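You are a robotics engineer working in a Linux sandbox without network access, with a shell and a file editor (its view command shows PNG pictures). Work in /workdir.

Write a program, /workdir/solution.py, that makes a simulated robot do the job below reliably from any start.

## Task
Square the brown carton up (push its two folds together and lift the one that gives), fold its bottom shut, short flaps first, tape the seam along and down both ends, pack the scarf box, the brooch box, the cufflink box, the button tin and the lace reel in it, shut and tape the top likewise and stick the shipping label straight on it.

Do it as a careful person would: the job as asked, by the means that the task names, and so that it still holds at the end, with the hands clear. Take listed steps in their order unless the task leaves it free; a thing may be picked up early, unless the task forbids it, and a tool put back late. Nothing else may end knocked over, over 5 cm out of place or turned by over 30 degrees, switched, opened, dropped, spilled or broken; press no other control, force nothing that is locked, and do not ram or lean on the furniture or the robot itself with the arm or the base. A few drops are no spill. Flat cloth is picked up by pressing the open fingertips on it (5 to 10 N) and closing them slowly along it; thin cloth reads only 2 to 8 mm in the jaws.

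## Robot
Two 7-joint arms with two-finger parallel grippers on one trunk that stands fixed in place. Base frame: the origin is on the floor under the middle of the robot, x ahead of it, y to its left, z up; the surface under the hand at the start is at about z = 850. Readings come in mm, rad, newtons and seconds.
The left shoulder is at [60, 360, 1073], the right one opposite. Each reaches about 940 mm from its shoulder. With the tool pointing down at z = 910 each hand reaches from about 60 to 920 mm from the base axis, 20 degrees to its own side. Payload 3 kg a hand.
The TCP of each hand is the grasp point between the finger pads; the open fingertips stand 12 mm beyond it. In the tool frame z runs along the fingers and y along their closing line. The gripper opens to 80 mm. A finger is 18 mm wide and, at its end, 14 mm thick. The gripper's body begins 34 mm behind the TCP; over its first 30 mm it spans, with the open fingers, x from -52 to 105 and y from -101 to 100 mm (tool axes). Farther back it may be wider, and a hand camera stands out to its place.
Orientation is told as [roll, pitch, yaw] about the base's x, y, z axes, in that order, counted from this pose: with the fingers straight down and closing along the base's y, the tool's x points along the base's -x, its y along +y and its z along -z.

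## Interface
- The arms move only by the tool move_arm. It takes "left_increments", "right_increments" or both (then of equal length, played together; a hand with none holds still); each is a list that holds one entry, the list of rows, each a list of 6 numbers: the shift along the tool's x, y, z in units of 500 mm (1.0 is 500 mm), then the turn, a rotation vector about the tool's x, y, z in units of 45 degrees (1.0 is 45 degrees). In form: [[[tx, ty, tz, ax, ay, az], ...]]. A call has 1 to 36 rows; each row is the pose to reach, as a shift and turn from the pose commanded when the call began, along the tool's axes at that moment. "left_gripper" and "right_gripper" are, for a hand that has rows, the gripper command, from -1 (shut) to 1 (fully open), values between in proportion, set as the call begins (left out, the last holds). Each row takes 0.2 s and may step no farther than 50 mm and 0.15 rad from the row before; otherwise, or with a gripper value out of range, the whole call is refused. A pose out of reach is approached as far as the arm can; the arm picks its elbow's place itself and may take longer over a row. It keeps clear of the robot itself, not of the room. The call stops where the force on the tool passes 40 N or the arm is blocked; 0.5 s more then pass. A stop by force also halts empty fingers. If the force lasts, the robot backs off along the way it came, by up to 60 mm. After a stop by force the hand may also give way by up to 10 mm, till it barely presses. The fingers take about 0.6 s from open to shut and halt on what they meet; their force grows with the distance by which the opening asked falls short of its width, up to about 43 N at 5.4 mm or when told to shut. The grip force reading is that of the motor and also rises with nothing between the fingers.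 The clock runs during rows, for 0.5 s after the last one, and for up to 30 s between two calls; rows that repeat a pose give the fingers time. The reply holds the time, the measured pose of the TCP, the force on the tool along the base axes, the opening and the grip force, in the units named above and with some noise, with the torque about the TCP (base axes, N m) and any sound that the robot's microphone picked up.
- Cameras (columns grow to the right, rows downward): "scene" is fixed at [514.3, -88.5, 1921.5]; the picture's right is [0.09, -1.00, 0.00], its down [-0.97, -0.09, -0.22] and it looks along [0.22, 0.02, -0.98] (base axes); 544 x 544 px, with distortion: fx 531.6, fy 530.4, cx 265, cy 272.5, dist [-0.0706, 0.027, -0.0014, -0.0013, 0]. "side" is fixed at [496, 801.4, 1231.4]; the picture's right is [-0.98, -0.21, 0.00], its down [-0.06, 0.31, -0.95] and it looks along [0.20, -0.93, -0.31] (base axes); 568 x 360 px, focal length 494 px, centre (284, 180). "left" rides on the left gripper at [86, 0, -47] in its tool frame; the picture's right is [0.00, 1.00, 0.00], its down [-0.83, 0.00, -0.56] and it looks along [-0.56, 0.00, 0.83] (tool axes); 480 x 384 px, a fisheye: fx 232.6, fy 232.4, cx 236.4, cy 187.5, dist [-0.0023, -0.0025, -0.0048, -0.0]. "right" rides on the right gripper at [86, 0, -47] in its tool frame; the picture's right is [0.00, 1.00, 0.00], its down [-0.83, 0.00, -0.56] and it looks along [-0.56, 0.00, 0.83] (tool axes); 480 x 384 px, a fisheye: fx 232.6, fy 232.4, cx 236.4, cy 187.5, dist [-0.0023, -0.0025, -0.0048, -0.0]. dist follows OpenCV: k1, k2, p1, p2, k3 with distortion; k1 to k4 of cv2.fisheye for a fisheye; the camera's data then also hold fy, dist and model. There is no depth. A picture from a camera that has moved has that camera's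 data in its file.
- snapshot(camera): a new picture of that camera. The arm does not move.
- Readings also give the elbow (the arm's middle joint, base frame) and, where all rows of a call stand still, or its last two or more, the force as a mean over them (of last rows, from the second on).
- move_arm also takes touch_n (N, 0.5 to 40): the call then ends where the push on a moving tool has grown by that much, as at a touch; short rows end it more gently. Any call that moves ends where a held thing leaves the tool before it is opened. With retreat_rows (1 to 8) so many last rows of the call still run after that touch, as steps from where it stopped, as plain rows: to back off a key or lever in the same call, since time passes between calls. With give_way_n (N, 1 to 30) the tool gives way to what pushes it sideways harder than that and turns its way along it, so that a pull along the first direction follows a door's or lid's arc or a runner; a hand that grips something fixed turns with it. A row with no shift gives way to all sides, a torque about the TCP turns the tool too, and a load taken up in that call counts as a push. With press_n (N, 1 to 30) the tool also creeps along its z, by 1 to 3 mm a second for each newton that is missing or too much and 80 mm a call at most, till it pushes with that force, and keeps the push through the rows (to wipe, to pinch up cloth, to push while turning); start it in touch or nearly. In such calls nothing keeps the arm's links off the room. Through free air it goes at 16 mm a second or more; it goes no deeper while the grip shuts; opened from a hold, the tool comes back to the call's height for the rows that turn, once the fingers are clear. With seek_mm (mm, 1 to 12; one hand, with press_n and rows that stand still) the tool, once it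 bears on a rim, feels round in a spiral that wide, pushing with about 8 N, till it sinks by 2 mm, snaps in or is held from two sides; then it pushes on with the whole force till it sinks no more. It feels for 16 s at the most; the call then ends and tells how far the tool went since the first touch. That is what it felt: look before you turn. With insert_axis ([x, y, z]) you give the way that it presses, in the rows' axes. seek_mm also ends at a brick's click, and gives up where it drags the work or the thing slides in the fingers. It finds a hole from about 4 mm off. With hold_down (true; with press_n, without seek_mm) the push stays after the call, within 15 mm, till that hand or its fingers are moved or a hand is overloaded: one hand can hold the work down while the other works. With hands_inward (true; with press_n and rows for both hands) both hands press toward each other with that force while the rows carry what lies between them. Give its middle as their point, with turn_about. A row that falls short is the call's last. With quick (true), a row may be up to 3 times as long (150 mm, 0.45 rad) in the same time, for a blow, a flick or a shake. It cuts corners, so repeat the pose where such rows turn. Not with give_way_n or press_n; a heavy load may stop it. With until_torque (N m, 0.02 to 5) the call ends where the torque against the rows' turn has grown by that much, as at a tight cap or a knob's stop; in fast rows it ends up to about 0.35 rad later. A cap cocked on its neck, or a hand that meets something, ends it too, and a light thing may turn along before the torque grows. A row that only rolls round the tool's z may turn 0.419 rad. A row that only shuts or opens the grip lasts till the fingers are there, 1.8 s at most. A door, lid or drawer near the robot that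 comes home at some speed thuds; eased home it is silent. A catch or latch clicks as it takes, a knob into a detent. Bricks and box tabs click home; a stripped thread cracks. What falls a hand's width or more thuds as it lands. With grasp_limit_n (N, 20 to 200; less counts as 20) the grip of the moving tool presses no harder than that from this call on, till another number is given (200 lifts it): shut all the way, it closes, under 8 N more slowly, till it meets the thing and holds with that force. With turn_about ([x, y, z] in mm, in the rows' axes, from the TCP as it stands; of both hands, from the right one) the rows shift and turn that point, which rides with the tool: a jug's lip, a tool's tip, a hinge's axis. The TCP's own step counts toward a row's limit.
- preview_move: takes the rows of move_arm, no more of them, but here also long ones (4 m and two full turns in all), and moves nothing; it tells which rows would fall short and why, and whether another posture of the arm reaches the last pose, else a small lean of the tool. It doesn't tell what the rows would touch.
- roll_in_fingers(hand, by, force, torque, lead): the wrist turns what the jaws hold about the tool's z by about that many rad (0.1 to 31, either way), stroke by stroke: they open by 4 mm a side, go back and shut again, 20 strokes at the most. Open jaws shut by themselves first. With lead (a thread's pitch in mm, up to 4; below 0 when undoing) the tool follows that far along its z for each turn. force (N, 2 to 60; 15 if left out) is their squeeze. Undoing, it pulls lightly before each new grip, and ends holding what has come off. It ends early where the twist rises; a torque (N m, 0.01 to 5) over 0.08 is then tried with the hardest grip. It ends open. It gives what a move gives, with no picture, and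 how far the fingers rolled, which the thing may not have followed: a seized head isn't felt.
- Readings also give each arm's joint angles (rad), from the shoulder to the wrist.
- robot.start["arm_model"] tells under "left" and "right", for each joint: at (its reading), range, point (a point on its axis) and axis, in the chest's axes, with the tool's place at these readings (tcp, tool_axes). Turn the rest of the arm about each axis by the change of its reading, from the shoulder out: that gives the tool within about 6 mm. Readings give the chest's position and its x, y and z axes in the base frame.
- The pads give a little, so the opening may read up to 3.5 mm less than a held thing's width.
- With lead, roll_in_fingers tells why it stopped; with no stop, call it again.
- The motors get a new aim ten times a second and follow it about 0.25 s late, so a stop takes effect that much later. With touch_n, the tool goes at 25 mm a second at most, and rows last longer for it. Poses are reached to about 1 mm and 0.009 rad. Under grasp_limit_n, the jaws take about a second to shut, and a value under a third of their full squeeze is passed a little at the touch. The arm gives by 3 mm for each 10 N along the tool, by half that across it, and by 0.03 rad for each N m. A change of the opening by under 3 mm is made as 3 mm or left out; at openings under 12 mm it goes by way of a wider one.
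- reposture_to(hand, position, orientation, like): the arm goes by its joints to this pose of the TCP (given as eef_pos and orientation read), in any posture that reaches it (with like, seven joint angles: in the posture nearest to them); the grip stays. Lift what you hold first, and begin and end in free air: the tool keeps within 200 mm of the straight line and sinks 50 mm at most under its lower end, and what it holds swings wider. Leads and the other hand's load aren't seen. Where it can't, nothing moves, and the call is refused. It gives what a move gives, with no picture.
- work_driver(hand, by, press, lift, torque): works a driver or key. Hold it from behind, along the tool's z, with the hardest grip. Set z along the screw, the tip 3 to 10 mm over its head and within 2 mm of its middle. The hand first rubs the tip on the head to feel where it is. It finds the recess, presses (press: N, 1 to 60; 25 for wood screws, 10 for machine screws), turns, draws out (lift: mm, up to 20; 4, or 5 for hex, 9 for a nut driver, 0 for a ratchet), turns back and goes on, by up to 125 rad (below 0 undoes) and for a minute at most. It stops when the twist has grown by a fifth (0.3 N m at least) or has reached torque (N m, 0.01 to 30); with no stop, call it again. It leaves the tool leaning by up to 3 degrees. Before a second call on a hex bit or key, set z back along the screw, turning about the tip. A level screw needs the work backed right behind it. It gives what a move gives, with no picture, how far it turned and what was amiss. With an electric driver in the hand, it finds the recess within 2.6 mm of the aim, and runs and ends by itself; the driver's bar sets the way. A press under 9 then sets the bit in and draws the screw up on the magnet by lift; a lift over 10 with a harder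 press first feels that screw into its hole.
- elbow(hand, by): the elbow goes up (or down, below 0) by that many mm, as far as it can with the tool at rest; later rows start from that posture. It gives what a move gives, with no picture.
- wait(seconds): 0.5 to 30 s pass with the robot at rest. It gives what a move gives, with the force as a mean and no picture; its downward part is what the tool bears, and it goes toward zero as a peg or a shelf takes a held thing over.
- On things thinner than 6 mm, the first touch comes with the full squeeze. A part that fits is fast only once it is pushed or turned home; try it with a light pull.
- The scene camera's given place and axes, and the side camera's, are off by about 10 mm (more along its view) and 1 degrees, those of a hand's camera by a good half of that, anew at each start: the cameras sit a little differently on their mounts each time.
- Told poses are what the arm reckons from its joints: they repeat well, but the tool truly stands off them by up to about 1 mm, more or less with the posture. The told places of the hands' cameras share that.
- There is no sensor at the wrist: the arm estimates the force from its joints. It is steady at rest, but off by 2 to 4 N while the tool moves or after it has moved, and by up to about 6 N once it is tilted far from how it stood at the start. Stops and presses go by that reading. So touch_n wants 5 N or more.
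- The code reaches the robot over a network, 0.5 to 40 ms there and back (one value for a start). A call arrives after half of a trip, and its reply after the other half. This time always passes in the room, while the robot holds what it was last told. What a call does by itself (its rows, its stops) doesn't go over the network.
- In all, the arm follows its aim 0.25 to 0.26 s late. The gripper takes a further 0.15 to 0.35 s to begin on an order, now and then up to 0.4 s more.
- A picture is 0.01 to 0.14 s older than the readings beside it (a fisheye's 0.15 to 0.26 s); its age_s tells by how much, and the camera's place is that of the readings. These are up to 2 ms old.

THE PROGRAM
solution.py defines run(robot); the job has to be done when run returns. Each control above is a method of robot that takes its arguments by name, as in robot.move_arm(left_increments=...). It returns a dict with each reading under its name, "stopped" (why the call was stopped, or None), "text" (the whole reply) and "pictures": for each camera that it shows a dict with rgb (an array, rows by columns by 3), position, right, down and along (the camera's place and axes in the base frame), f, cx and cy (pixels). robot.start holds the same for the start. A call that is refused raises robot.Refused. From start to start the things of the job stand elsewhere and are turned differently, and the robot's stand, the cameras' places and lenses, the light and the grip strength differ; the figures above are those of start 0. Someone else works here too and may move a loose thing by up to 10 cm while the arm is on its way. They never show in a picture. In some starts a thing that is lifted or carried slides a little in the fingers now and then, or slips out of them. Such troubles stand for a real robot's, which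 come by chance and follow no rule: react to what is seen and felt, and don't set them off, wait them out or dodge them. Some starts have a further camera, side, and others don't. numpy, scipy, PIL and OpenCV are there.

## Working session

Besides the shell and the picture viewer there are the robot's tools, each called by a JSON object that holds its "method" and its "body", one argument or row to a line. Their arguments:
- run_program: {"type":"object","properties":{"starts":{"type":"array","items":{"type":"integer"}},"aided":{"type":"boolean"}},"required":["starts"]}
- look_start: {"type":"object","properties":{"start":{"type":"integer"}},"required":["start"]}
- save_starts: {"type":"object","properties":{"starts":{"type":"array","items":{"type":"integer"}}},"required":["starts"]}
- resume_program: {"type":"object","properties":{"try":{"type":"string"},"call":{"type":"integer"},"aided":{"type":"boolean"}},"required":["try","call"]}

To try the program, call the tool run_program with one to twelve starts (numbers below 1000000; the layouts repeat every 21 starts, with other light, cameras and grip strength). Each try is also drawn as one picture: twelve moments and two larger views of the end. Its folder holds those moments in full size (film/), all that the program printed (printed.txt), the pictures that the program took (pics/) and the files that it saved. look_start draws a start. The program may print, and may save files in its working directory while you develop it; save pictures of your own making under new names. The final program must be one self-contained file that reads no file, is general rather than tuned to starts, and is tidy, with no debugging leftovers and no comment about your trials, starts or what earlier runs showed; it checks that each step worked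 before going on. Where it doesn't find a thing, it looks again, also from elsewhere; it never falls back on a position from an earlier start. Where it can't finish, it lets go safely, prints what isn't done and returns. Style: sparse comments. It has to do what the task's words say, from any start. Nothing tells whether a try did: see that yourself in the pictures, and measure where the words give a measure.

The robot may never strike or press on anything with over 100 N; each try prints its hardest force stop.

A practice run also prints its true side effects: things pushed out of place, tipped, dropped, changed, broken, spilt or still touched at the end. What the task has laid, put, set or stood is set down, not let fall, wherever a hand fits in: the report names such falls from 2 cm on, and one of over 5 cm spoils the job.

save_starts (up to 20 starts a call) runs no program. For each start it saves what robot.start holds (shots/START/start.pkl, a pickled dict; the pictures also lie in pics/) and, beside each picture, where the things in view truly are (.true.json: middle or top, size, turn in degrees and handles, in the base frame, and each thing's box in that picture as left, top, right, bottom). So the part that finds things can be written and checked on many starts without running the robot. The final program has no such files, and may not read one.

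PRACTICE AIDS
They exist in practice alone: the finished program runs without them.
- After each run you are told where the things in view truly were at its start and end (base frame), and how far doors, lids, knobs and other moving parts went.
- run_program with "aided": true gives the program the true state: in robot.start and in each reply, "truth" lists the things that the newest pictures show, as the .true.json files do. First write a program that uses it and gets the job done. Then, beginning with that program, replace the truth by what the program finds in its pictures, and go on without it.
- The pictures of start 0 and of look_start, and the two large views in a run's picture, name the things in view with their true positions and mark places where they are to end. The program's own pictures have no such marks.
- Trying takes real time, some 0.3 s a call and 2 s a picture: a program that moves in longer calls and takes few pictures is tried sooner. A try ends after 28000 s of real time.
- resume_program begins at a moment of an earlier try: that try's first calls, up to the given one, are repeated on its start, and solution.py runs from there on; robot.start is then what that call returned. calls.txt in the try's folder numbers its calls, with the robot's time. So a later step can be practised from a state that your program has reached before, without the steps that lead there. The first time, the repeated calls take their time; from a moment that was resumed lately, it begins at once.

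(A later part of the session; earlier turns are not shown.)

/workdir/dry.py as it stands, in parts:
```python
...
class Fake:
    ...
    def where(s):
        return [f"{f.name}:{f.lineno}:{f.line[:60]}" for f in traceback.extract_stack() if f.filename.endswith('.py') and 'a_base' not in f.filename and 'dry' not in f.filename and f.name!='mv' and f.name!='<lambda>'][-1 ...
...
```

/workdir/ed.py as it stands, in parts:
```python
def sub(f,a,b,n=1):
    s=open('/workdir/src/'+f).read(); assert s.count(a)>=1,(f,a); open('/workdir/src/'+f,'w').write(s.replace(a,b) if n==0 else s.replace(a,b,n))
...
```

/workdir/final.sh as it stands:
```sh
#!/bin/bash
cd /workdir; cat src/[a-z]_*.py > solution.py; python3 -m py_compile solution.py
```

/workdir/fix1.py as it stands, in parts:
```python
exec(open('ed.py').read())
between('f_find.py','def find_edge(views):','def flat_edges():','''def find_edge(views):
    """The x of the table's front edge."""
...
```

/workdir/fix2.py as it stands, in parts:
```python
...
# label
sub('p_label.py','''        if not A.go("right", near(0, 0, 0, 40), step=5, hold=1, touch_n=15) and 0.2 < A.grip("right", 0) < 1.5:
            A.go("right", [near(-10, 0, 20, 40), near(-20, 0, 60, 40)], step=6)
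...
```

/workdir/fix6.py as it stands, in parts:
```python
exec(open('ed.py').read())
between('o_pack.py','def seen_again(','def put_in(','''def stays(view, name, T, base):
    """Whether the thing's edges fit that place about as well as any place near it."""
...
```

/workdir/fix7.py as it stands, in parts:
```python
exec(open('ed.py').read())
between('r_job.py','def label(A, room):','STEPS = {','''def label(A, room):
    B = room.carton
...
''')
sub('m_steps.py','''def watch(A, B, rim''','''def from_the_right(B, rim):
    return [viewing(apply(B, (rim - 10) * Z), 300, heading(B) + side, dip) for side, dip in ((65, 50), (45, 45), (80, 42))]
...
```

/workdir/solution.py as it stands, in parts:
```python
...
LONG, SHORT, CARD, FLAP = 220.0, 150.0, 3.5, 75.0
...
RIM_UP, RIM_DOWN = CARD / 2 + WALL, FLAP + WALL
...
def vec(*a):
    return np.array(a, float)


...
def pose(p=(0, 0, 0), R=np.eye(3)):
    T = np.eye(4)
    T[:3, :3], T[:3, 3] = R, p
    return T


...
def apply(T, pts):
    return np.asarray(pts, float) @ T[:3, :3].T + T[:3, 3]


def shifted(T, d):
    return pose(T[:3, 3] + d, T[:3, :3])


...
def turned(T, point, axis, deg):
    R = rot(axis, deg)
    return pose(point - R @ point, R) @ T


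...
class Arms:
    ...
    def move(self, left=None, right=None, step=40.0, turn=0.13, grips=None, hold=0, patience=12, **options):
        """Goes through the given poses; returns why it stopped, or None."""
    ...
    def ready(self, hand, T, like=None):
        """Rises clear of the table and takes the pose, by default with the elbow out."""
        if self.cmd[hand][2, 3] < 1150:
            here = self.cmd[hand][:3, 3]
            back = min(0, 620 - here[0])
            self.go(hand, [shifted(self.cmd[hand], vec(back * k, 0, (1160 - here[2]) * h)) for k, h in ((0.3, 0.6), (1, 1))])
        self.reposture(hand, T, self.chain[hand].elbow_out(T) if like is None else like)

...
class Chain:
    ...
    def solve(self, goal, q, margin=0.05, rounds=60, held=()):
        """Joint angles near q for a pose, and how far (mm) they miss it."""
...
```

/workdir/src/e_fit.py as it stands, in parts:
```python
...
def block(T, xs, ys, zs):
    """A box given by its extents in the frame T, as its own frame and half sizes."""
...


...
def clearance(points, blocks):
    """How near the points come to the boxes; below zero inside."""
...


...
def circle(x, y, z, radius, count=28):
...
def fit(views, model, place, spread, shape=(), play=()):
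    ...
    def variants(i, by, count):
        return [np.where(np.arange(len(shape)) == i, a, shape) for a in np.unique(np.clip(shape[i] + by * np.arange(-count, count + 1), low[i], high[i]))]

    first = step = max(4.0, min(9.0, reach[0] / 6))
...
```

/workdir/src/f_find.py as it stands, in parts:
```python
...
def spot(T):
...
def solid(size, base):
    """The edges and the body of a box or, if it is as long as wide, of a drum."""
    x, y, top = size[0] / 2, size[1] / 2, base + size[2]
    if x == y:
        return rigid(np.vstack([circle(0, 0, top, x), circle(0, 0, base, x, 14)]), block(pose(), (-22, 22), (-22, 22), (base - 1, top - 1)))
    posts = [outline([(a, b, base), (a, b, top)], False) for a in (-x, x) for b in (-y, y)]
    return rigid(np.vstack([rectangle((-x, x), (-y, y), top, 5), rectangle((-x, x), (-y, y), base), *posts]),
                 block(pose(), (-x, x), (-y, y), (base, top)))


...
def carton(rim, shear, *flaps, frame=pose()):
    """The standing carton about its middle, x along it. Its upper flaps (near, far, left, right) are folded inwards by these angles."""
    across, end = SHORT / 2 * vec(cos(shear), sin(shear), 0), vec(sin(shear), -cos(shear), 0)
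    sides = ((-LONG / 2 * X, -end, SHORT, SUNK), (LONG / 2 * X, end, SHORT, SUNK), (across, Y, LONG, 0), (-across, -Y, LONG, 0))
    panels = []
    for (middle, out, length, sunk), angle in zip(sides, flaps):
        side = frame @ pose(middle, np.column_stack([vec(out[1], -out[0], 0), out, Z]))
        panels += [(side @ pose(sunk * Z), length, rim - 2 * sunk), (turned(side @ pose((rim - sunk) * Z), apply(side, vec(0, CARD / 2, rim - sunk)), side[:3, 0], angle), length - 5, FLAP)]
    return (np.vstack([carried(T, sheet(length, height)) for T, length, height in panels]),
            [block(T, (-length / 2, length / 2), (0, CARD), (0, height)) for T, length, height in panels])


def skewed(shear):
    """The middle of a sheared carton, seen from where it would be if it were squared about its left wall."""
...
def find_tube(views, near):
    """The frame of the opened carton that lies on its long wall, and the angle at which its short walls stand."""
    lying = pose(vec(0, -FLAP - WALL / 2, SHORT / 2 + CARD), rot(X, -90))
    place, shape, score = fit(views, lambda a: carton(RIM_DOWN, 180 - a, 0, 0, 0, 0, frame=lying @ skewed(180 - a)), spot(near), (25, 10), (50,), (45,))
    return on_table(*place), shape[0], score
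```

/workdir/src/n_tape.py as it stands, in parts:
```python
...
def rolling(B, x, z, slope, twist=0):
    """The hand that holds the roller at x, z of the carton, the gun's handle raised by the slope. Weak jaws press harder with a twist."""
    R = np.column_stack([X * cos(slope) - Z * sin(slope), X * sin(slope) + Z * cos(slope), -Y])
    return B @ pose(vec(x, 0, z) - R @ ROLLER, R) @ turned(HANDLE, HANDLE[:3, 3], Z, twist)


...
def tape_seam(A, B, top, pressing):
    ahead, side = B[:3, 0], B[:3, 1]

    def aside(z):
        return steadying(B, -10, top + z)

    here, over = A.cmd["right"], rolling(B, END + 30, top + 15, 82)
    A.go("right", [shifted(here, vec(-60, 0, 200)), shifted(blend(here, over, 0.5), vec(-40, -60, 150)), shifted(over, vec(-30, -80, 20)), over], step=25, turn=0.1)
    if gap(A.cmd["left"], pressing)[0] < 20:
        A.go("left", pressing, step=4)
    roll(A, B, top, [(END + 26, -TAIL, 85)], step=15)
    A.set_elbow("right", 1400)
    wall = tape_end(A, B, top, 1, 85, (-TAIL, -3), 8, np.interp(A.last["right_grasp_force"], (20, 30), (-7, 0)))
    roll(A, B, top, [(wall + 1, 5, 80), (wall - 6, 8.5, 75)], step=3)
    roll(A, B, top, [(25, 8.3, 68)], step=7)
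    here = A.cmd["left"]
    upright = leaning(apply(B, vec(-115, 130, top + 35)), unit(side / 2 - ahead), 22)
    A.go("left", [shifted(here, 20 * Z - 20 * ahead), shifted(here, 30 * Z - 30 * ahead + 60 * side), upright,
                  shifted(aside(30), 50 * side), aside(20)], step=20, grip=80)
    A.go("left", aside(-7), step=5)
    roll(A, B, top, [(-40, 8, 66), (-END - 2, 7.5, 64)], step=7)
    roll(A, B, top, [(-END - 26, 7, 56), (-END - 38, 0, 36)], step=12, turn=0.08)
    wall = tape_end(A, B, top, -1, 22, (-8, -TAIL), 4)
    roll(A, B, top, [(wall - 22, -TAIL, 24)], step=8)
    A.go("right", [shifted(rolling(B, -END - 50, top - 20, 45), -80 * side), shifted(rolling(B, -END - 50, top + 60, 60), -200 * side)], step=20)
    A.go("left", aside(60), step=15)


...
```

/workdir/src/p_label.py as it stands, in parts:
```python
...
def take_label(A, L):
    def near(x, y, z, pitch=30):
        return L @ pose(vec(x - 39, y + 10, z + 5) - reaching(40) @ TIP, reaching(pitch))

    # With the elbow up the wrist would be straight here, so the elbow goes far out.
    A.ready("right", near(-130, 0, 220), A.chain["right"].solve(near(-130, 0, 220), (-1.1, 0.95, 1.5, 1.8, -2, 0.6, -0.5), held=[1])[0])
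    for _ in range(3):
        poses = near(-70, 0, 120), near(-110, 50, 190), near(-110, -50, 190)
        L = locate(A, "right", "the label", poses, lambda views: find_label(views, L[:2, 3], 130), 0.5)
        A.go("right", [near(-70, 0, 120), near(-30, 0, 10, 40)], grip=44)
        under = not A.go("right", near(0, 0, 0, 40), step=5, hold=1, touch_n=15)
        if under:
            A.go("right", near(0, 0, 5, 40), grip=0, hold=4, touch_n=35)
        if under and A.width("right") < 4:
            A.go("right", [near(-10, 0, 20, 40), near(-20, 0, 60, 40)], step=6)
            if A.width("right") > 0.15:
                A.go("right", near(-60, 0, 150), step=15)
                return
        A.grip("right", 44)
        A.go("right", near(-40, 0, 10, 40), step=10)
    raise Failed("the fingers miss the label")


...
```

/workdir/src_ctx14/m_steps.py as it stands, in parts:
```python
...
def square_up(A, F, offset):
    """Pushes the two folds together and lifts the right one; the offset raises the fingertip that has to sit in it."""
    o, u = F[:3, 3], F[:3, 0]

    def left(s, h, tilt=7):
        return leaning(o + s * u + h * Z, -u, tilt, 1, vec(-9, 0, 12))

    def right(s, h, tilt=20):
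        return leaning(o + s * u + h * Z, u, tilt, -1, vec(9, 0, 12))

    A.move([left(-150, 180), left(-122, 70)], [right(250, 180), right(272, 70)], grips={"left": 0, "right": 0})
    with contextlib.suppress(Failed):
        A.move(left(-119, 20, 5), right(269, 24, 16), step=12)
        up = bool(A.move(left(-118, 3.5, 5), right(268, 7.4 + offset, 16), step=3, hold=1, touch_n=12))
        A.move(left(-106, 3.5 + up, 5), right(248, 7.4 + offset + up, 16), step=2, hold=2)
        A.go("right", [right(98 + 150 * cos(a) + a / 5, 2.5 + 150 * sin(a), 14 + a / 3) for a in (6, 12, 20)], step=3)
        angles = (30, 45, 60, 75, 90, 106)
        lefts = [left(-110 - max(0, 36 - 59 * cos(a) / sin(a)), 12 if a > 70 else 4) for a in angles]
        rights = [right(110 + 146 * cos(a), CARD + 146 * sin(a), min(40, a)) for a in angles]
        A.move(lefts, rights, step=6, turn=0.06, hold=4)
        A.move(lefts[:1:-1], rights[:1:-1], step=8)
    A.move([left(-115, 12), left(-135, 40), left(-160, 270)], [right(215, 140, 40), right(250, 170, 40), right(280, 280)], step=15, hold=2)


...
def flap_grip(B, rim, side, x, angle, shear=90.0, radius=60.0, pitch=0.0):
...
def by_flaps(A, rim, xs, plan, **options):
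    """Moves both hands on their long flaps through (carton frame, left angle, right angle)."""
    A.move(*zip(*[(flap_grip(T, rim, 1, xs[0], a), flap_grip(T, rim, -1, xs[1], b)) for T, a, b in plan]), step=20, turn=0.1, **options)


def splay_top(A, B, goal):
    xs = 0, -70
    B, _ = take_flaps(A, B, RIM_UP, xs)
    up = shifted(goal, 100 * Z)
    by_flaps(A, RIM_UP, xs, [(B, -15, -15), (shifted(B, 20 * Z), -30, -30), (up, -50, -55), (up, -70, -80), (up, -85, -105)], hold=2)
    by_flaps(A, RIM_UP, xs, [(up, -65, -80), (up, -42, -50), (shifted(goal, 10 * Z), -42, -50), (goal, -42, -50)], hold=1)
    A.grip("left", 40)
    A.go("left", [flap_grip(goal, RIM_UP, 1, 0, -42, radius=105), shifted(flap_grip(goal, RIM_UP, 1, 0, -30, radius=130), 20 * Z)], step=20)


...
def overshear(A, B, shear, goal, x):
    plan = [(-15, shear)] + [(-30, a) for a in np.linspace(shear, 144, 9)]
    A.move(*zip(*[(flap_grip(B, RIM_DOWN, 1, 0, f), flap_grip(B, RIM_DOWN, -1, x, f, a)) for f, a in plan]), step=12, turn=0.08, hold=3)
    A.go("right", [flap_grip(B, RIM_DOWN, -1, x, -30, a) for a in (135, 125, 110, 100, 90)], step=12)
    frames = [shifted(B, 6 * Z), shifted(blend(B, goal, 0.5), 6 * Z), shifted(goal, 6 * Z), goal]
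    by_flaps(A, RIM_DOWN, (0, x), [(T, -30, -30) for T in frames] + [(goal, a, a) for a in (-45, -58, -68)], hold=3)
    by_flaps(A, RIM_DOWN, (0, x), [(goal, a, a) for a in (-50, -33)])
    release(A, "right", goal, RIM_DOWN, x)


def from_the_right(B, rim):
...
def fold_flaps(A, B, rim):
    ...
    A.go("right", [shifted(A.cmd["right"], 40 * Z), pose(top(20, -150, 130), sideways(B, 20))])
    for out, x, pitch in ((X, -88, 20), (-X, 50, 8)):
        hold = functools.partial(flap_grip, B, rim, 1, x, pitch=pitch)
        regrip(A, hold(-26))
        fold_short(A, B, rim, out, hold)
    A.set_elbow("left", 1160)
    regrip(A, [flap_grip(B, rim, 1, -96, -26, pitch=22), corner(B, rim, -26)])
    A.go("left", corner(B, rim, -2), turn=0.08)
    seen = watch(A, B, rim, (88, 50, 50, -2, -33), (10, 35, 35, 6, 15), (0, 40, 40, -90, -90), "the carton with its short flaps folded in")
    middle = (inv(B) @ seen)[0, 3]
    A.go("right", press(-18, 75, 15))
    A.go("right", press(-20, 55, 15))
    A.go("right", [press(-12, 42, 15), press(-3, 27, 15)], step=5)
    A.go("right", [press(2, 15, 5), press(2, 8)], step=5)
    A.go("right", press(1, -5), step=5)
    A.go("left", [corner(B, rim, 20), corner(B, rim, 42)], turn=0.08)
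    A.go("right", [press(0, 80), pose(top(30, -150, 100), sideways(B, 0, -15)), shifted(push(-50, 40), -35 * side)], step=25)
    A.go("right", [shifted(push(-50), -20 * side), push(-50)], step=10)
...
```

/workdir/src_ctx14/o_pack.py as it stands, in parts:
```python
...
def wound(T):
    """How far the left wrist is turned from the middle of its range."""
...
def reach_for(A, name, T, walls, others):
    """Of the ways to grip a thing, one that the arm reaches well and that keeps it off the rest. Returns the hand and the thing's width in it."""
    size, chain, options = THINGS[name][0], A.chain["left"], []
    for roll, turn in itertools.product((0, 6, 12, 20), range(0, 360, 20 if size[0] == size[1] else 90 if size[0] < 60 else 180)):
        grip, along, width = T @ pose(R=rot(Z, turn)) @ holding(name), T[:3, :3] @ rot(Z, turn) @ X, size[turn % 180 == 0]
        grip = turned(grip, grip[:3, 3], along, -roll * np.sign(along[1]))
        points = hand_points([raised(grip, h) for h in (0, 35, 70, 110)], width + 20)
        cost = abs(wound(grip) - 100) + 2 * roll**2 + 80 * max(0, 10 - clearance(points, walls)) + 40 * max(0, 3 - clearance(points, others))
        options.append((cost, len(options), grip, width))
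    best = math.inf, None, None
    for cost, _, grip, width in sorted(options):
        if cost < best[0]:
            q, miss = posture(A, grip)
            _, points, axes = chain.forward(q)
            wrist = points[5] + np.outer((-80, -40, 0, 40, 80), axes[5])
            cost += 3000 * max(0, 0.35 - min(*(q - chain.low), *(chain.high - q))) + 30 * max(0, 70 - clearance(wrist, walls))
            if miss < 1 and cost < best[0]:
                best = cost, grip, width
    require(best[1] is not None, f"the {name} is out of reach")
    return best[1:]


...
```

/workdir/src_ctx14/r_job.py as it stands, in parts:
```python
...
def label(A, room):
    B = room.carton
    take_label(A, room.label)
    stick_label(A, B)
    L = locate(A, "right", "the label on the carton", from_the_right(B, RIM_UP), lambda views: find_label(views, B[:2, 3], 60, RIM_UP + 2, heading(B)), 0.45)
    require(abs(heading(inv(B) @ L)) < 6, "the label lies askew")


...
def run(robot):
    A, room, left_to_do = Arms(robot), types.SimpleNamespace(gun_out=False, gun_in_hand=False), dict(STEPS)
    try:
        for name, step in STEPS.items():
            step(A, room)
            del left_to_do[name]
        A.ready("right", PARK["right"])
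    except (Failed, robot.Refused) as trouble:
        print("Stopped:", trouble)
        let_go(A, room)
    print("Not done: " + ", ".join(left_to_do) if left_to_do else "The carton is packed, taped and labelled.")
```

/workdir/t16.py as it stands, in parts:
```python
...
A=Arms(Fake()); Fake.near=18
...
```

```bash
cd /workdir && python3 - <<'E'
exec(open('ed.py').read())
sub('e_fit.py','''        return [np.where(np.arange(len(shape)) == i, a, shape) for a in np.unique(np.clip(shape[i] + by * np.arange(-count, count + 1), low[i], high[i]))]
''','''        angles = np.unique(np.clip(shape[i] + by * np.arange(-count, count + 1), low[i], high[i]))
        return [np.where(np.arange(len(shape)) == i, a, shape) for a in angles]
''')
sub('f_find.py','''circle(0, 0, base, x, 14)]), block(pose(), (-22''','''circle(0, 0, base, x, 14)]),
                     block(pose(), (-22''')
sub('f_find.py','''    """The standing carton about its middle, x along it. Its upper flaps (near, far, left, right) are folded inwards by these angles."""''','''    """The standing carton about its middle, x along it, its upper flaps (near, far, left, right) folded inwards by these angles."""''')
sub('f_find.py','''        panels += [(side @ pose(sunk * Z), length, rim - 2 * sunk), (turned(side @ pose((rim - sunk) * Z), apply(side, vec(0, CARD / 2, rim - sunk)), side[:3, 0], angle), length - 5, FLAP)]
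''','''        flap = turned(side @ pose((rim - sunk) * Z), apply(side, vec(0, CARD / 2, rim - sunk)), side[:3, 0], angle)
        panels += [(side @ pose(sunk * Z), length, rim - 2 * sunk), (flap, length - 5, FLAP)]
''')
sub('f_find.py','''frame=lying @ skewed(180 - a)), spot(near), (25, 10), (50,), (45,))''','''frame=lying @ skewed(180 - a)),
                              spot(near), (25, 10), (50,), (45,))''')
sub('m_steps.py','''left(-160, 270)], [right(215, 140, 40)''','''left(-160, 270)],
           [right(215, 140, 40)''')
sub('m_steps.py','''    A.move(*zip(*[(flap_grip(T, rim, 1, xs[0], a), flap_grip(T, rim, -1, xs[1], b)) for T, a, b in plan]), step=20, turn=0.1, **options)''','''    pairs = [(flap_grip(T, rim, 1, xs[0], a), flap_grip(T, rim, -1, xs[1], b)) for T, a, b in plan]
    A.move(*zip(*pairs), step=20, turn=0.1, **options)''')
sub('m_steps.py','''-42, radius=105), shifted(flap_grip(goal''','''-42, radius=105),
                  shifted(flap_grip(goal''')
sub('m_steps.py','''    A.move(*zip(*[(flap_grip(B, RIM_DOWN, 1, 0, f), flap_grip(B, RIM_DOWN, -1, x, f, a)) for f, a in plan]), step=12, turn=0.08, hold=3)''','''    pairs = [(flap_grip(B, RIM_DOWN, 1, 0, f), flap_grip(B, RIM_DOWN, -1, x, f, a)) for f, a in plan]
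    A.move(*zip(*pairs), step=12, turn=0.08, hold=3)''')
sub('m_steps.py','''(0, 40, 40, -90, -90), "the carton with its short''','''(0, 40, 40, -90, -90),
                 "the carton with its short''')
sub('n_tape.py','''    """The hand that holds the roller at x, z of the carton, the gun's handle raised by the slope. Weak jaws press harder with a twist."""''','''    """The hand that holds the roller at x, z of the carton, the handle raised by the slope. A twist lets weak jaws press harder."""''')
sub('n_tape.py','''vec(-40, -60, 150)), shifted(over''','''vec(-40, -60, 150)),
                   shifted(over''')
sub('n_tape.py','''45), -80 * side), shifted(rolling''','''45), -80 * side),
                   shifted(rolling''')
sub('o_pack.py','''    """Of the ways to grip a thing, one that the arm reaches well and that keeps it off the rest. Returns the hand and the thing's width in it."""''','''    """A grip that the arm reaches well and that keeps the hand off the rest, and the thing's width in it."""''')
sub('o_pack.py','''        cost = abs(wound(grip) - 100) + 2 * roll**2 + 80 * max(0, 10 - clearance(points, walls)) + 40 * max(0, 3 - clearance(points, others))
        options.append((cost, len(options), grip, width))''','''        crowding = 80 * max(0, 10 - clearance(points, walls)) + 40 * max(0, 3 - clearance(points, others))
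        options.append((abs(wound(grip) - 100) + 2 * roll**2 + crowding, len(options), grip, width))''')
sub('p_label.py','''    A.ready("right", near(-130, 0, 220), A.chain["right"].solve(near(-130, 0, 220), (-1.1, 0.95, 1.5, 1.8, -2, 0.6, -0.5), held=[1])[0])''','''    high = near(-130, 0, 220)
    A.ready("right", high, A.chain["right"].solve(high, (-1.1, 0.95, 1.5, 1.8, -2, 0.6, -0.5), held=[1])[0])''')
sub('r_job.py','''from_the_right(B, RIM_UP), lambda views''','''from_the_right(B, RIM_UP),
               lambda views''')
sub('r_job.py','''    except (Failed, robot.Refused) as trouble:''','''    except Exception as trouble:''')
E
./final.sh && wc solution.py && python3 t16.py 2>&1 | tail -5; grep -n "#" solution.py
```

```text
 1534  9956 70342 solution.py
Traceback (most recent call last):
  File "/workdir/t16.py", line 35, in <module>
    n=int(sys.argv[1]); edge=float(sys.argv[2]); T=true(n)
          ~~~~~~~~^^^
IndexError: list index out of range
20:# The carton's inner size, its card and flaps, in mm. The short flaps' creases are sunk below the rim.
683:# With its shoulder turned so far the left elbow stands wide, and the wrist stays bent while it works on the flaps.
747:    # Any lower, and the upright gripper would meet the table.
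870:# A push on a short flap skews the open tube and turns the flap towards the held wall. So it is pushed close to that wall, whose
871:# upright flap guides it in, and the finger drifts off the guide. Columns: angle, radius, y, pitch, lean, angle of the guide.
962:# The tape gun's frame lies at its middle, x from the handle to the roller, z along the roll's axis.
963:# It is held with the handle's end resting under the hand's camera, so that its weight can't turn it in the jaws.
1138:# The hand only fits into the carton's middle, so the things are stacked there:
1139:# size, colour, place across the carton, height of what it rests on, lean of the hand, grip off the middle, gap at release.
1308:    # With the elbow up the wrist would be straight here, so the elbow goes far out.
```

{"method": "run_program", "body": {
  "starts": [58,59,60,61,62,63,64,65,66,67,68,69],
  "aided": false
}}

```text
start 58: the program ran to its end; ended at 893 s after 433 calls; force stops 0; side effects: none; picture: runs/081_start58/film.png
truly, at the start (base frame, mm): brown carton middle [675.0, 57.0, 852.0], turned -94.0 degrees; scarf box middle [614.0, 379.0, 872.0], turned 85.0 degrees; brown carton inside top [631.0, 61.0, 928.0], turned -94.0 degrees; brooch box middle [695.0, 325.0, 871.0], turned 85.0 degrees; cufflink box middle [703.0, 420.0, 873.0], turned 85.0 degrees; button tin middle [778.0, 318.0, 873.0], turned 85.0 degrees; lace reel middle [786.0, 414.0, 873.0], turned 85.0 degrees; shipping label middle [861.0, -274.0, 925.0], turned -87.0 degrees; brown carton back bottom flap middle [576.0, -86.0, 861.0], turned to 0.0 degrees (shut 90.0, open 0.0); brown carton right bottom flap middle [577.0, -121.0, 854.0], turned to -0.0 degrees (shut 90.0,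 open 0.0); brown carton back wall middle [665.0, -92.0, 861.0], turned to 178.0 degrees (shut 90.0, open 0.0); brown carton front bottom flap middle [587.0, 64.0, 852.0], turned to 0.0 degrees (shut 90.0, open 0.0); brown carton right wall middle [662.0, -127.0, 854.0], turned to 2.0 degrees (shut 90.0, open 0.0); brown carton left bottom flap middle [593.0, 98.0, 858.0], turned to 0.0 degrees (shut 90.0, open 0.0); order board middle [699.0, 373.0, 854.0], turned 85.0 degrees; brown carton left wall middle [678.0, 92.0, 858.0], turned to 2.0 degrees (shut 90.0, open 0.0)
truly, at the end (base frame, mm): brown carton middle [660.0, -115.0, 902.0], turned 170.0 degrees; scarf box middle [671.0, -57.0, 868.0], turned 81.0 degrees; brown carton inside top [672.0, -39.0, 858.0], turned 170.0 degrees; brooch box middle [666.0, -86.0, 895.0], turned -99.0 degrees; cufflink box middle [676.0, -30.0, 897.0], turned 81.0 degrees; button tin middle [667.0, -85.0, 923.0], turned 106.0 degrees; lace reel middle [677.0, -31.0, 927.0], turned 116.0 degrees; shipping label middle [664.0, -66.0, 955.0], turned -99.0 degrees; brown carton back top flap middle [677.0, -1.0, 953.0], turned to 90.2 degrees (shut 90.0, open 0.0); brown carton back wall middle [684.0, 37.0, 903.0], turned to 90.7 degrees (shut 90.0, open 0.0); brown carton front top flap middle [666.0, -77.0, 953.0], turned to 90.2 degrees (shut 90.0, open 0.0); order board middle [699.0, 373.0, 854.0], turned 85.0 degrees; brown carton right top flap middle [599.0, -26.0, 949.0], turned to 89.9 degrees (shut 90.0, open 0.0); brown carton left top flap middle [744.0, -52.0, 949.0], turned to 89.9 degrees (shut 90.0, open 0.0); brown carton back bottom flap middle [677.0, 0.0, 852.0], turned to 89.8 degrees (shut 90.0, open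 0.0); brown carton right wall middle [561.0, -20.0, 903.0], turned to 89.3 degrees (shut 90.0, open 0.0)
truly, parts that move: brown carton back bottom flap turns from 90 (shut) to 0 (open) degrees: 0 at the start, -68.2 to 90.3 on the way, 89.8 at the end; brown carton right bottom flap turns from 90 (shut) to 0 (open) degrees: -0 at the start, -0 to 120.3 on the way, 89.7 at the end; brown carton back wall turns from 90 (shut) to 0 (open) degrees: 178 at the start, 45 to 178 on the way, 90.7 at the end; brown carton front bottom flap turns from 90 (shut) to 0 (open) degrees: 0 at the start, -67.6 to 90.3 on the way, 89.8 at the end; brown carton right wall turns from 90 (shut) to 0 (open) degrees: 2 at the start, 2 to 135 on the way, 89.3 at the end; brown carton left bottom flap turns from 90 (shut) to 0 (open) degrees: 0 at the start, -0.2 to 112.7 on the way, 89.7 at the end; brown carton left wall turns from 90 (shut) to 0 (open) degrees: 2 at the start, 2 to 135 on the way, 89.3 at the end; brown carton back top flap turns from 90 (shut) to 0 (open) degrees: 0 at the start, -82 to 90.3 on the way, 90.2 at the end
The carton is packed, taped and labelled.

start 59: the program ran to its end; ended at 840 s after 405 calls; force stops 0; side effects: none; picture: runs/081_start59/film.png
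truly, at the start (base frame, mm): brown carton middle [687.0, 13.0, 852.0], turned -84.0 degrees; scarf box middle [637.0, 273.0, 872.0], turned 83.0 degrees; brown carton inside top [643.0, 8.0, 928.0], turned -84.0 degrees; brooch box middle [716.0, 215.0, 871.0], turned 83.0 degrees; cufflink box middle [728.0, 310.0, 873.0], turned 83.0 degrees; button tin middle [798.0, 204.0, 873.0], turned 83.0 degrees; lace reel middle [810.0, 299.0, 873.0], turned 83.0 degrees; shipping label middle [910.0, -327.0, 925.0], turned -87.0 degrees; order board middle [722.0, 262.0, 854.0], turned 83.0 degrees; brown carton left bottom flap middle [599.0, 38.0, 858.0], turned to 0.0 degrees (shut 90.0, open 0.0); brown carton back bottom flap middle [615.0, -146.0, 861.0], turned to 0.0 degrees (shut 90.0, open 0.0); brown carton right bottom flap middle [623.0, -180.0, 854.0], turned to -0.0 degrees (shut 90.0, open 0.0); brown carton left wall middle [683.0, 48.0, 858.0], turned to 2.0 degrees (shut 90.0, open 0.0); brown carton front bottom flap middle [599.0, 3.0, 852.0], turned to 0.0 degrees (shut 90.0, open 0.0); brown carton back wall middle [703.0, -136.0, 861.0], turned to 178.0 degrees (shut 90.0, open 0.0); brown carton right wall middle [707.0, -171.0, 854.0], turned to 2.0 degrees (shut 90.0, open 0.0)
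truly, at the end (base frame, mm): brown carton middle [658.0, -116.0, 902.0], turned 169.0 degrees; scarf box middle [669.0, -58.0, 868.0], turned 79.0 degrees; brown carton inside top [672.0, -41.0, 858.0], turned 169.0 degrees; brooch box middle [663.0, -86.0, 895.0], turned 80.0 degrees; cufflink box middle [674.0, -30.0, 897.0], turned 80.0 degrees; button tin middle [663.0, -85.0, 923.0], turned 103.0 degrees; lace reel middle [675.0, -30.0, 927.0], turned 113.0 degrees; shipping label middle [664.0, -66.0, 955.0], turned -100.0 degrees; brown carton back top flap middle [677.0, -2.0, 953.0], turned to 90.2 degrees (shut 90.0, open 0.0); order board middle [722.0, 262.0, 854.0], turned 83.0 degrees; brown carton back wall middle [684.0, 35.0, 903.0], turned to 90.8 degrees (shut 90.0, open 0.0); brown carton front top flap middle [665.0, -79.0, 953.0], turned to 90.2 degrees (shut 90.0, open 0.0); brown carton right top flap middle [599.0, -27.0, 949.0], turned to 89.9 degrees (shut 90.0, open 0.0); brown carton left top flap middle [744.0, -54.0, 949.0], turned to 89.9 degrees (shut 90.0, open 0.0); brown carton back bottom flap middle [677.0, -2.0, 852.0], turned to 89.9 degrees (shut 90.0, open 0.0); brown carton right wall middle [561.0, -20.0, 903.0], turned to 89.2 degrees (shut 90.0, open 0.0)
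truly, parts that move: brown carton left bottom flap turns from 90 (shut) to 0 (open) degrees: 0 at the start, -0.5 to 113.9 on the way, 89.7 at the end; brown carton back bottom flap turns from 90 (shut) to 0 (open) degrees: 0 at the start, -67.7 to 90.3 on the way, 89.9 at the end; brown carton right bottom flap turns from 90 (shut) to 0 (open) degrees: -0 at the start, -0 to 123.1 on the way, 89.7 at the end; brown carton left wall turns from 90 (shut) to 0 (open) degrees: 2 at the start, 2 to 135 on the way, 89.2 at the end; brown carton front bottom flap turns from 90 (shut) to 0 (open) degrees: 0 at the start, -67.6 to 90.3 on the way, 89.9 at the end; brown carton back wall turns from 90 (shut) to 0 (open) degrees: 178 at the start, 45 to 178 on the way, 90.8 at the end; brown carton right wall turns from 90 (shut) to 0 (open) degrees: 2 at the start, 2 to 135 on the way, 89.2 at the end; brown carton left top flap turns from 90 (shut) to 0 (open) degrees: 0 at the start, -0.1 to 123.8 on the way, 89.9 at the end
The carton is packed, taped and labelled.

start 60: the program ran to its end; ended at 872 s after 420 calls; force stops 0; side effects: none; picture: runs/081_start60/film.png
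truly, at the start (base frame, mm): brown carton middle [710.0, -34.0, 852.0], turned -69.0 degrees; scarf box middle [698.0, 203.0, 872.0], turned 169.0 degrees; brown carton inside top [668.0, -50.0, 928.0], turned -69.0 degrees; brooch box middle [761.0, 277.0, 871.0], turned 169.0 degrees; cufflink box middle [667.0, 296.0, 873.0], turned 169.0 degrees; button tin middle [777.0, 359.0, 873.0], turned 169.0 degrees; lace reel middle [683.0, 377.0, 873.0], turned 169.0 degrees; shipping label middle [903.0, -323.0, 925.0], turned -95.0 degrees; brown carton back bottom flap middle [681.0, -206.0, 861.0], turned to 0.0 degrees (shut 90.0, open 0.0); order board middle [714.0, 286.0, 854.0], turned 169.0 degrees; brown carton right bottom flap middle [698.0, -237.0, 854.0], turned to -0.0 degrees (shut 90.0, open 0.0); brown carton front bottom flap middle [627.0, -66.0, 852.0], turned to 0.0 degrees (shut 90.0, open 0.0); brown carton left bottom flap middle [618.0, -32.0, 858.0], turned to 0.0 degrees (shut 90.0, open 0.0); brown carton back wall middle [764.0, -174.0, 861.0], turned to 178.0 degrees (shut 90.0, open 0.0); skein middle [680.0, 560.0, 867.0], turned 110.0 degrees; brown carton left wall middle [697.0, -1.0, 858.0], turned to 2.0 degrees (shut 90.0, open 0.0)
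truly, at the end (base frame, mm): brown carton middle [656.0, -116.0, 902.0], turned 170.0 degrees; scarf box middle [667.0, -58.0, 868.0], turned -99.0 degrees; brown carton inside top [669.0, -40.0, 858.0], turned 170.0 degrees; brooch box middle [663.0, -87.0, 895.0], turned 170.0 degrees; cufflink box middle [671.0, -31.0, 897.0], turned 170.0 degrees; button tin middle [662.0, -87.0, 923.0], turned -171.0 degrees; lace reel middle [672.0, -31.0, 927.0], turned -157.0 degrees; shipping label middle [660.0, -66.0, 955.0], turned -99.0 degrees; brown carton back top flap middle [674.0, -2.0, 953.0], turned to 90.2 degrees (shut 90.0, open 0.0); order board middle [714.0, 286.0, 854.0], turned 169.0 degrees; brown carton back wall middle [681.0, 36.0, 903.0], turned to 90.5 degrees (shut 90.0, open 0.0); brown carton front top flap middle [662.0, -78.0, 953.0], turned to 90.2 degrees (shut 90.0, open 0.0); brown carton right top flap middle [596.0, -27.0, 949.0], turned to 89.9 degrees (shut 90.0, open 0.0); brown carton left top flap middle [741.0, -53.0, 949.0], turned to 89.9 degrees (shut 90.0, open 0.0); brown carton back bottom flap middle [674.0, -1.0, 852.0], turned to 89.8 degrees (shut 90.0, open 0.0); brown carton right wall middle [558.0, -21.0, 903.0], turned to 89.5 degrees (shut 90.0, open 0.0)
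truly, parts that move: brown carton back bottom flap turns from 90 (shut) to 0 (open) degrees: 0 at the start, -68.2 to 90.3 on the way, 89.8 at the end; brown carton right bottom flap turns from 90 (shut) to 0 (open) degrees: -0 at the start, -0 to 121 on the way, 89.7 at the end; brown carton front bottom flap turns from 90 (shut) to 0 (open) degrees: 0 at the start, -67.4 to 90.3 on the way, 89.8 at the end; brown carton left bottom flap turns from 90 (shut) to 0 (open) degrees: 0 at the start, 0 to 112.8 on the way, 89.7 at the end; brown carton back wall turns from 90 (shut) to 0 (open) degrees: 178 at the start, 45 to 178 on the way, 90.5 at the end; brown carton left wall turns from 90 (shut) to 0 (open) degrees: 2 at the start, 2 to 135 on the way, 89.5 at the end; brown carton left top flap turns from 90 (shut) to 0 (open) degrees: 0 at the start, 0 to 119.9 on the way, 89.9 at the end; brown carton back top flap turns from 90 (shut) to 0 (open) degrees: 0 at the start, -81.9 to 90.3 on the way, 90.2 at the end
The carton is packed, taped and labelled.

start 61: the program ran to its end; ended at 841 s after 406 calls; force stops 0; side effects: none; picture: runs/081_start61/film.png
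truly, at the start (base frame, mm): brown carton middle [698.0, 31.0, 852.0], turned -93.0 degrees; scarf box middle [691.0, 403.0, 872.0], turned 21.0 degrees; brown carton inside top [653.0, 33.0, 928.0], turned -93.0 degrees; brooch box middle [677.0, 307.0, 871.0], turned 21.0 degrees; cufflink box middle [767.0, 341.0, 873.0], turned 21.0 degrees; button tin middle [707.0, 229.0, 873.0], turned 21.0 degrees; lace reel middle [797.0, 264.0, 873.0], turned 21.0 degrees; shipping label middle [852.0, -272.0, 925.0], turned -89.0 degrees; brown carton back bottom flap middle [600.0, -114.0, 861.0], turned to 0.0 degrees (shut 90.0, open 0.0); brown carton right bottom flap middle [602.0, -149.0, 854.0], turned to -0.0 degrees (shut 90.0, open 0.0); brown carton back wall middle [689.0, -119.0, 861.0], turned to 178.0 degrees (shut 90.0, open 0.0); brown carton right wall middle [687.0, -154.0, 854.0], turned to 2.0 degrees (shut 90.0, open 0.0); brown carton right top flap middle [772.0, -159.0, 854.0], turned to -0.0 degrees (shut 90.0, open 0.0); brown carton back top flap middle [778.0, -124.0, 861.0], turned to 0.0 degrees (shut 90.0, open 0.0); brown carton front bottom flap middle [609.0, 36.0, 852.0], turned to 0.0 degrees (shut 90.0, open 0.0); brown carton left bottom flap middle [615.0, 71.0, 858.0], turned to 0.0 degrees (shut 90.0, open 0.0)
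truly, at the end (base frame, mm): brown carton middle [661.0, -116.0, 902.0], turned 170.0 degrees; scarf box middle [675.0, -56.0, 868.0], turned 80.0 degrees; brown carton inside top [675.0, -41.0, 858.0], turned 170.0 degrees; brooch box middle [669.0, -85.0, 895.0], turned -10.0 degrees; cufflink box middle [678.0, -30.0, 897.0], turned 80.0 degrees; button tin middle [669.0, -85.0, 923.0], turned 61.0 degrees; lace reel middle [678.0, -30.0, 927.0], turned 51.0 degrees; shipping label middle [670.0, -68.0, 955.0], turned -100.0 degrees; brown carton back top flap middle [680.0, -3.0, 953.0], turned to 90.2 degrees (shut 90.0, open 0.0); brown carton back wall middle [687.0, 35.0, 903.0], turned to 90.6 degrees (shut 90.0, open 0.0); order board middle [722.0, 324.0, 854.0], turned 21.0 degrees; brown carton front top flap middle [668.0, -79.0, 953.0], turned to 90.2 degrees (shut 90.0, open 0.0); brown carton right top flap middle [602.0, -28.0, 949.0], turned to 89.9 degrees (shut 90.0, open 0.0); brown carton left top flap middle [747.0, -54.0, 949.0], turned to 89.9 degrees (shut 90.0, open 0.0); brown carton back bottom flap middle [680.0, -2.0, 852.0], turned to 89.9 degrees (shut 90.0, open 0.0); brown carton right wall middle [564.0, -21.0, 903.0], turned to 89.4 degrees (shut 90.0, open 0.0)
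truly, parts that move: brown carton back bottom flap turns from 90 (shut) to 0 (open) degrees: 0 at the start, -68.2 to 90.3 on the way, 89.9 at the end; brown carton right bottom flap turns from 90 (shut) to 0 (open) degrees: -0 at the start, -0 to 118.3 on the way, 89.7 at the end; brown carton back wall turns from 90 (shut) to 0 (open) degrees: 178 at the start, 45 to 178 on the way, 90.6 at the end; brown carton right wall turns from 90 (shut) to 0 (open) degrees: 2 at the start, 2 to 135 on the way, 89.4 at the end; brown carton right top flap turns from 90 (shut) to 0 (open) degrees: -0 at the start, -0 to 119.8 on the way, 89.9 at the end; brown carton back top flap turns from 90 (shut) to 0 (open) degrees: 0 at the start, -82.8 to 90.3 on the way, 90.2 at the end; brown carton front bottom flap turns from 90 (shut) to 0 (open) degrees: 0 at the start, -67.8 to 90.3 on the way, 89.9 at the end; brown carton left bottom flap turns from 90 (shut) to 0 (open) degrees: 0 at the start, -0.9 to 110.3 on the way, 89.7 at the end
The carton is packed, taped and labelled.

start 62: the program ran to its end; ended at 854 s after 412 calls; force stops 0; side effects: none; picture: runs/081_start62/film.png
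truly, at the start (base frame, mm): brown carton middle [680.0, -52.0, 852.0], turned -56.0 degrees; scarf box middle [794.0, 205.0, 872.0], turned -110.0 degrees; brown carton inside top [643.0, -77.0, 928.0], turned -56.0 degrees; brooch box middle [730.0, 279.0, 871.0], turned -110.0 degrees; cufflink box middle [698.0, 189.0, 873.0], turned -110.0 degrees; button tin middle [652.0, 307.0, 873.0], turned -110.0 degrees; lace reel middle [620.0, 217.0, 873.0], turned -110.0 degrees; shipping label middle [884.0, -432.0, 925.0], turned -90.0 degrees; brown carton back bottom flap middle [690.0, -226.0, 861.0], turned to 0.0 degrees (shut 90.0, open 0.0); brown carton front bottom flap middle [606.0, -102.0, 852.0], turned to 0.0 degrees (shut 90.0, open 0.0); brown carton left bottom flap middle [590.0, -71.0, 858.0], turned to 0.0 degrees (shut 90.0, open 0.0); brown carton right bottom flap middle [713.0, -253.0, 854.0], turned to -0.0 degrees (shut 90.0, open 0.0); brown carton back wall middle [764.0, -176.0, 861.0], turned to 178.0 degrees (shut 90.0, open 0.0); order board middle [714.0, 234.0, 854.0], turned -110.0 degrees; brown carton left wall middle [660.0, -23.0, 858.0], turned to 2.0 degrees (shut 90.0, open 0.0); skein middle [680.0, 460.0, 867.0], turned 110.0 degrees
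truly, at the end (base frame, mm): brown carton middle [655.0, -115.0, 902.0], turned 170.0 degrees; scarf box middle [667.0, -58.0, 868.0], turned -99.0 degrees; brown carton inside top [668.0, -40.0, 858.0], turned 170.0 degrees; brooch box middle [662.0, -85.0, 895.0], turned -99.0 degrees; cufflink box middle [672.0, -30.0, 897.0], turned -100.0 degrees; button tin middle [663.0, -83.0, 923.0], turned -70.0 degrees; lace reel middle [672.0, -29.0, 927.0], turned -80.0 degrees; shipping label middle [662.0, -66.0, 955.0], turned -100.0 degrees; brown carton back top flap middle [674.0, -1.0, 953.0], turned to 90.2 degrees (shut 90.0, open 0.0); order board middle [714.0, 234.0, 854.0], turned -110.0 degrees; brown carton back wall middle [680.0, 36.0, 903.0], turned to 90.5 degrees (shut 90.0, open 0.0); brown carton front top flap middle [661.0, -78.0, 953.0], turned to 90.2 degrees (shut 90.0, open 0.0); brown carton right top flap middle [595.0, -26.0, 949.0], turned to 89.9 degrees (shut 90.0, open 0.0); brown carton left top flap middle [740.0, -53.0, 949.0], turned to 89.9 degrees (shut 90.0, open 0.0); skein middle [680.0, 460.0, 867.0], turned 110.0 degrees; brown carton back bottom flap middle [674.0, -1.0, 852.0], turned to 89.9 degrees (shut 90.0, open 0.0)
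truly, parts that move: brown carton back bottom flap turns from 90 (shut) to 0 (open) degrees: 0 at the start, -68 to 90.3 on the way, 89.9 at the end; brown carton front bottom flap turns from 90 (shut) to 0 (open) degrees: 0 at the start, -68.3 to 90.3 on the way, 89.9 at the end; brown carton left bottom flap turns from 90 (shut) to 0 (open) degrees: 0 at the start, -0.7 to 118.1 on the way, 89.7 at the end; brown carton right bottom flap turns from 90 (shut) to 0 (open) degrees: -0 at the start, -0 to 127.9 on the way, 89.7 at the end; brown carton back wall turns from 90 (shut) to 0 (open) degrees: 178 at the start, 45 to 178 on the way, 90.5 at the end; brown carton left wall turns from 90 (shut) to 0 (open) degrees: 2 at the start, 2 to 135 on the way, 89.5 at the end; brown carton back top flap turns from 90 (shut) to 0 (open) degrees: 0 at the start, -80.4 to 90.3 on the way, 90.2 at the end; brown carton left top flap turns from 90 (shut) to 0 (open) degrees: 0 at the start, -0.2 to 123.8 on the way, 89.9 at the end
The carton is packed, taped and labelled.

start 63: the program ran to its end; ended at 361 s after 172 calls; force stops 0; side effects: pc gun on the floor; picture: runs/081_start63/film.png
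truly, at the start (base frame, mm): brown carton middle [748.0, -86.0, 852.0], turned -102.0 degrees; scarf box middle [729.0, 293.0, 872.0], turned 11.0 degrees; brown carton inside top [705.0, -77.0, 928.0], turned -102.0 degrees; brooch box middle [698.0, 200.0, 871.0], turned 11.0 degrees; cufflink box middle [793.0, 219.0, 873.0], turned 11.0 degrees; button tin middle [715.0, 119.0, 873.0], turned 11.0 degrees; lace reel middle [809.0, 138.0, 873.0], turned 11.0 degrees; shipping label middle [895.0, -420.0, 925.0], turned -88.0 degrees; brown carton back bottom flap middle [630.0, -214.0, 861.0], turned to 0.0 degrees (shut 90.0, open 0.0); brown carton right bottom flap middle [626.0, -249.0, 854.0], turned to -0.0 degrees (shut 90.0, open 0.0); brown carton back wall middle [717.0, -233.0, 861.0], turned to 178.0 degrees (shut 90.0, open 0.0); brown carton front bottom flap middle [661.0, -68.0, 852.0], turned to 0.0 degrees (shut 90.0, open 0.0); brown carton left bottom flap middle [672.0, -34.0, 858.0], turned to 0.0 degrees (shut 90.0, open 0.0); brown carton left wall middle [756.0, -52.0, 858.0], turned to 2.0 degrees (shut 90.0, open 0.0); brown carton back top flap middle [804.0, -251.0, 861.0], turned to 0.0 degrees (shut 90.0, open 0.0); order board middle [746.0, 210.0, 854.0], turned 11.0 degrees
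truly, at the end (base frame, mm): brown carton middle [663.0, -134.0, 976.0], turned -7.0 degrees; scarf box middle [729.0, 293.0, 872.0], turned 11.0 degrees; brown carton inside top [672.0, -58.0, 1021.0], turned -7.0 degrees; brooch box middle [699.0, 200.0, 871.0], turned 11.0 degrees; cufflink box middle [793.0, 219.0, 873.0], turned 11.0 degrees; button tin middle [715.0, 124.0, 873.0], turned 11.0 degrees; lace reel middle [809.0, 138.0, 873.0], turned 11.0 degrees; shipping label middle [895.0, -420.0, 925.0], turned -88.0 degrees; brown carton front bottom flap middle [668.0, -96.0, 1027.0], turned to 90.2 degrees (shut 90.0, open 0.0); brown carton left bottom flap middle [600.0, -50.0, 1023.0], turned to 89.9 degrees (shut 90.0, open 0.0); brown carton left wall middle [562.0, -45.0, 976.0], turned to 89.1 degrees (shut 90.0, open 0.0); brown carton back wall middle [684.0, 18.0, 976.0], turned to 90.9 degrees (shut 90.0, open 0.0); brown carton back bottom flap middle [679.0, -20.0, 1027.0], turned to 90.2 degrees (shut 90.0, open 0.0); brown carton right bottom flap middle [747.0, -67.0, 1023.0], turned to 89.9 degrees (shut 90.0, open 0.0); brown carton front top flap middle [663.0, -134.0, 888.0], turned to 0.7 degrees (shut 90.0, open 0.0); brown carton left top flap middle [562.0, -45.0, 892.0], turned to 0.0 degrees (shut 90.0, open 0.0)
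truly, parts that move: brown carton back bottom flap turns from 90 (shut) to 0 (open) degrees: 0 at the start, -68.4 to 90.3 on the way, 90.2 at the end; brown carton right bottom flap turns from 90 (shut) to 0 (open) degrees: -0 at the start, -0 to 121.7 on the way, 89.9 at the end; brown carton back wall turns from 90 (shut) to 0 (open) degrees: 178 at the start, 45 to 178 on the way, 90.9 at the end; brown carton front bottom flap turns from 90 (shut) to 0 (open) degrees: 0 at the start, -67.8 to 90.3 on the way, 90.2 at the end; brown carton left bottom flap turns from 90 (shut) to 0 (open) degrees: 0 at the start, -0.2 to 114.7 on the way, 89.9 at the end; brown carton left wall turns from 90 (shut) to 0 (open) degrees: 2 at the start, 2 to 135 on the way, 89.1 at the end; brown carton back top flap turns from 90 (shut) to 0 (open) degrees: 0 at the start, -0.1 to 2.1 on the way, 0.7 at the end; brown carton right wall turns from 90 (shut) to 0 (open) degrees: 2 at the start, 2 to 135 on the way, 89.1 at the end
Stopped: the tape gun isn't to be seen
Not done: tape its bottom, turn it over, pack the things, fold its top shut, tape its top, stick the label on

start 64: the program ran to its end; ended at 825 s after 400 calls; force stops 0; side effects: none; picture: runs/081_start64/film.png
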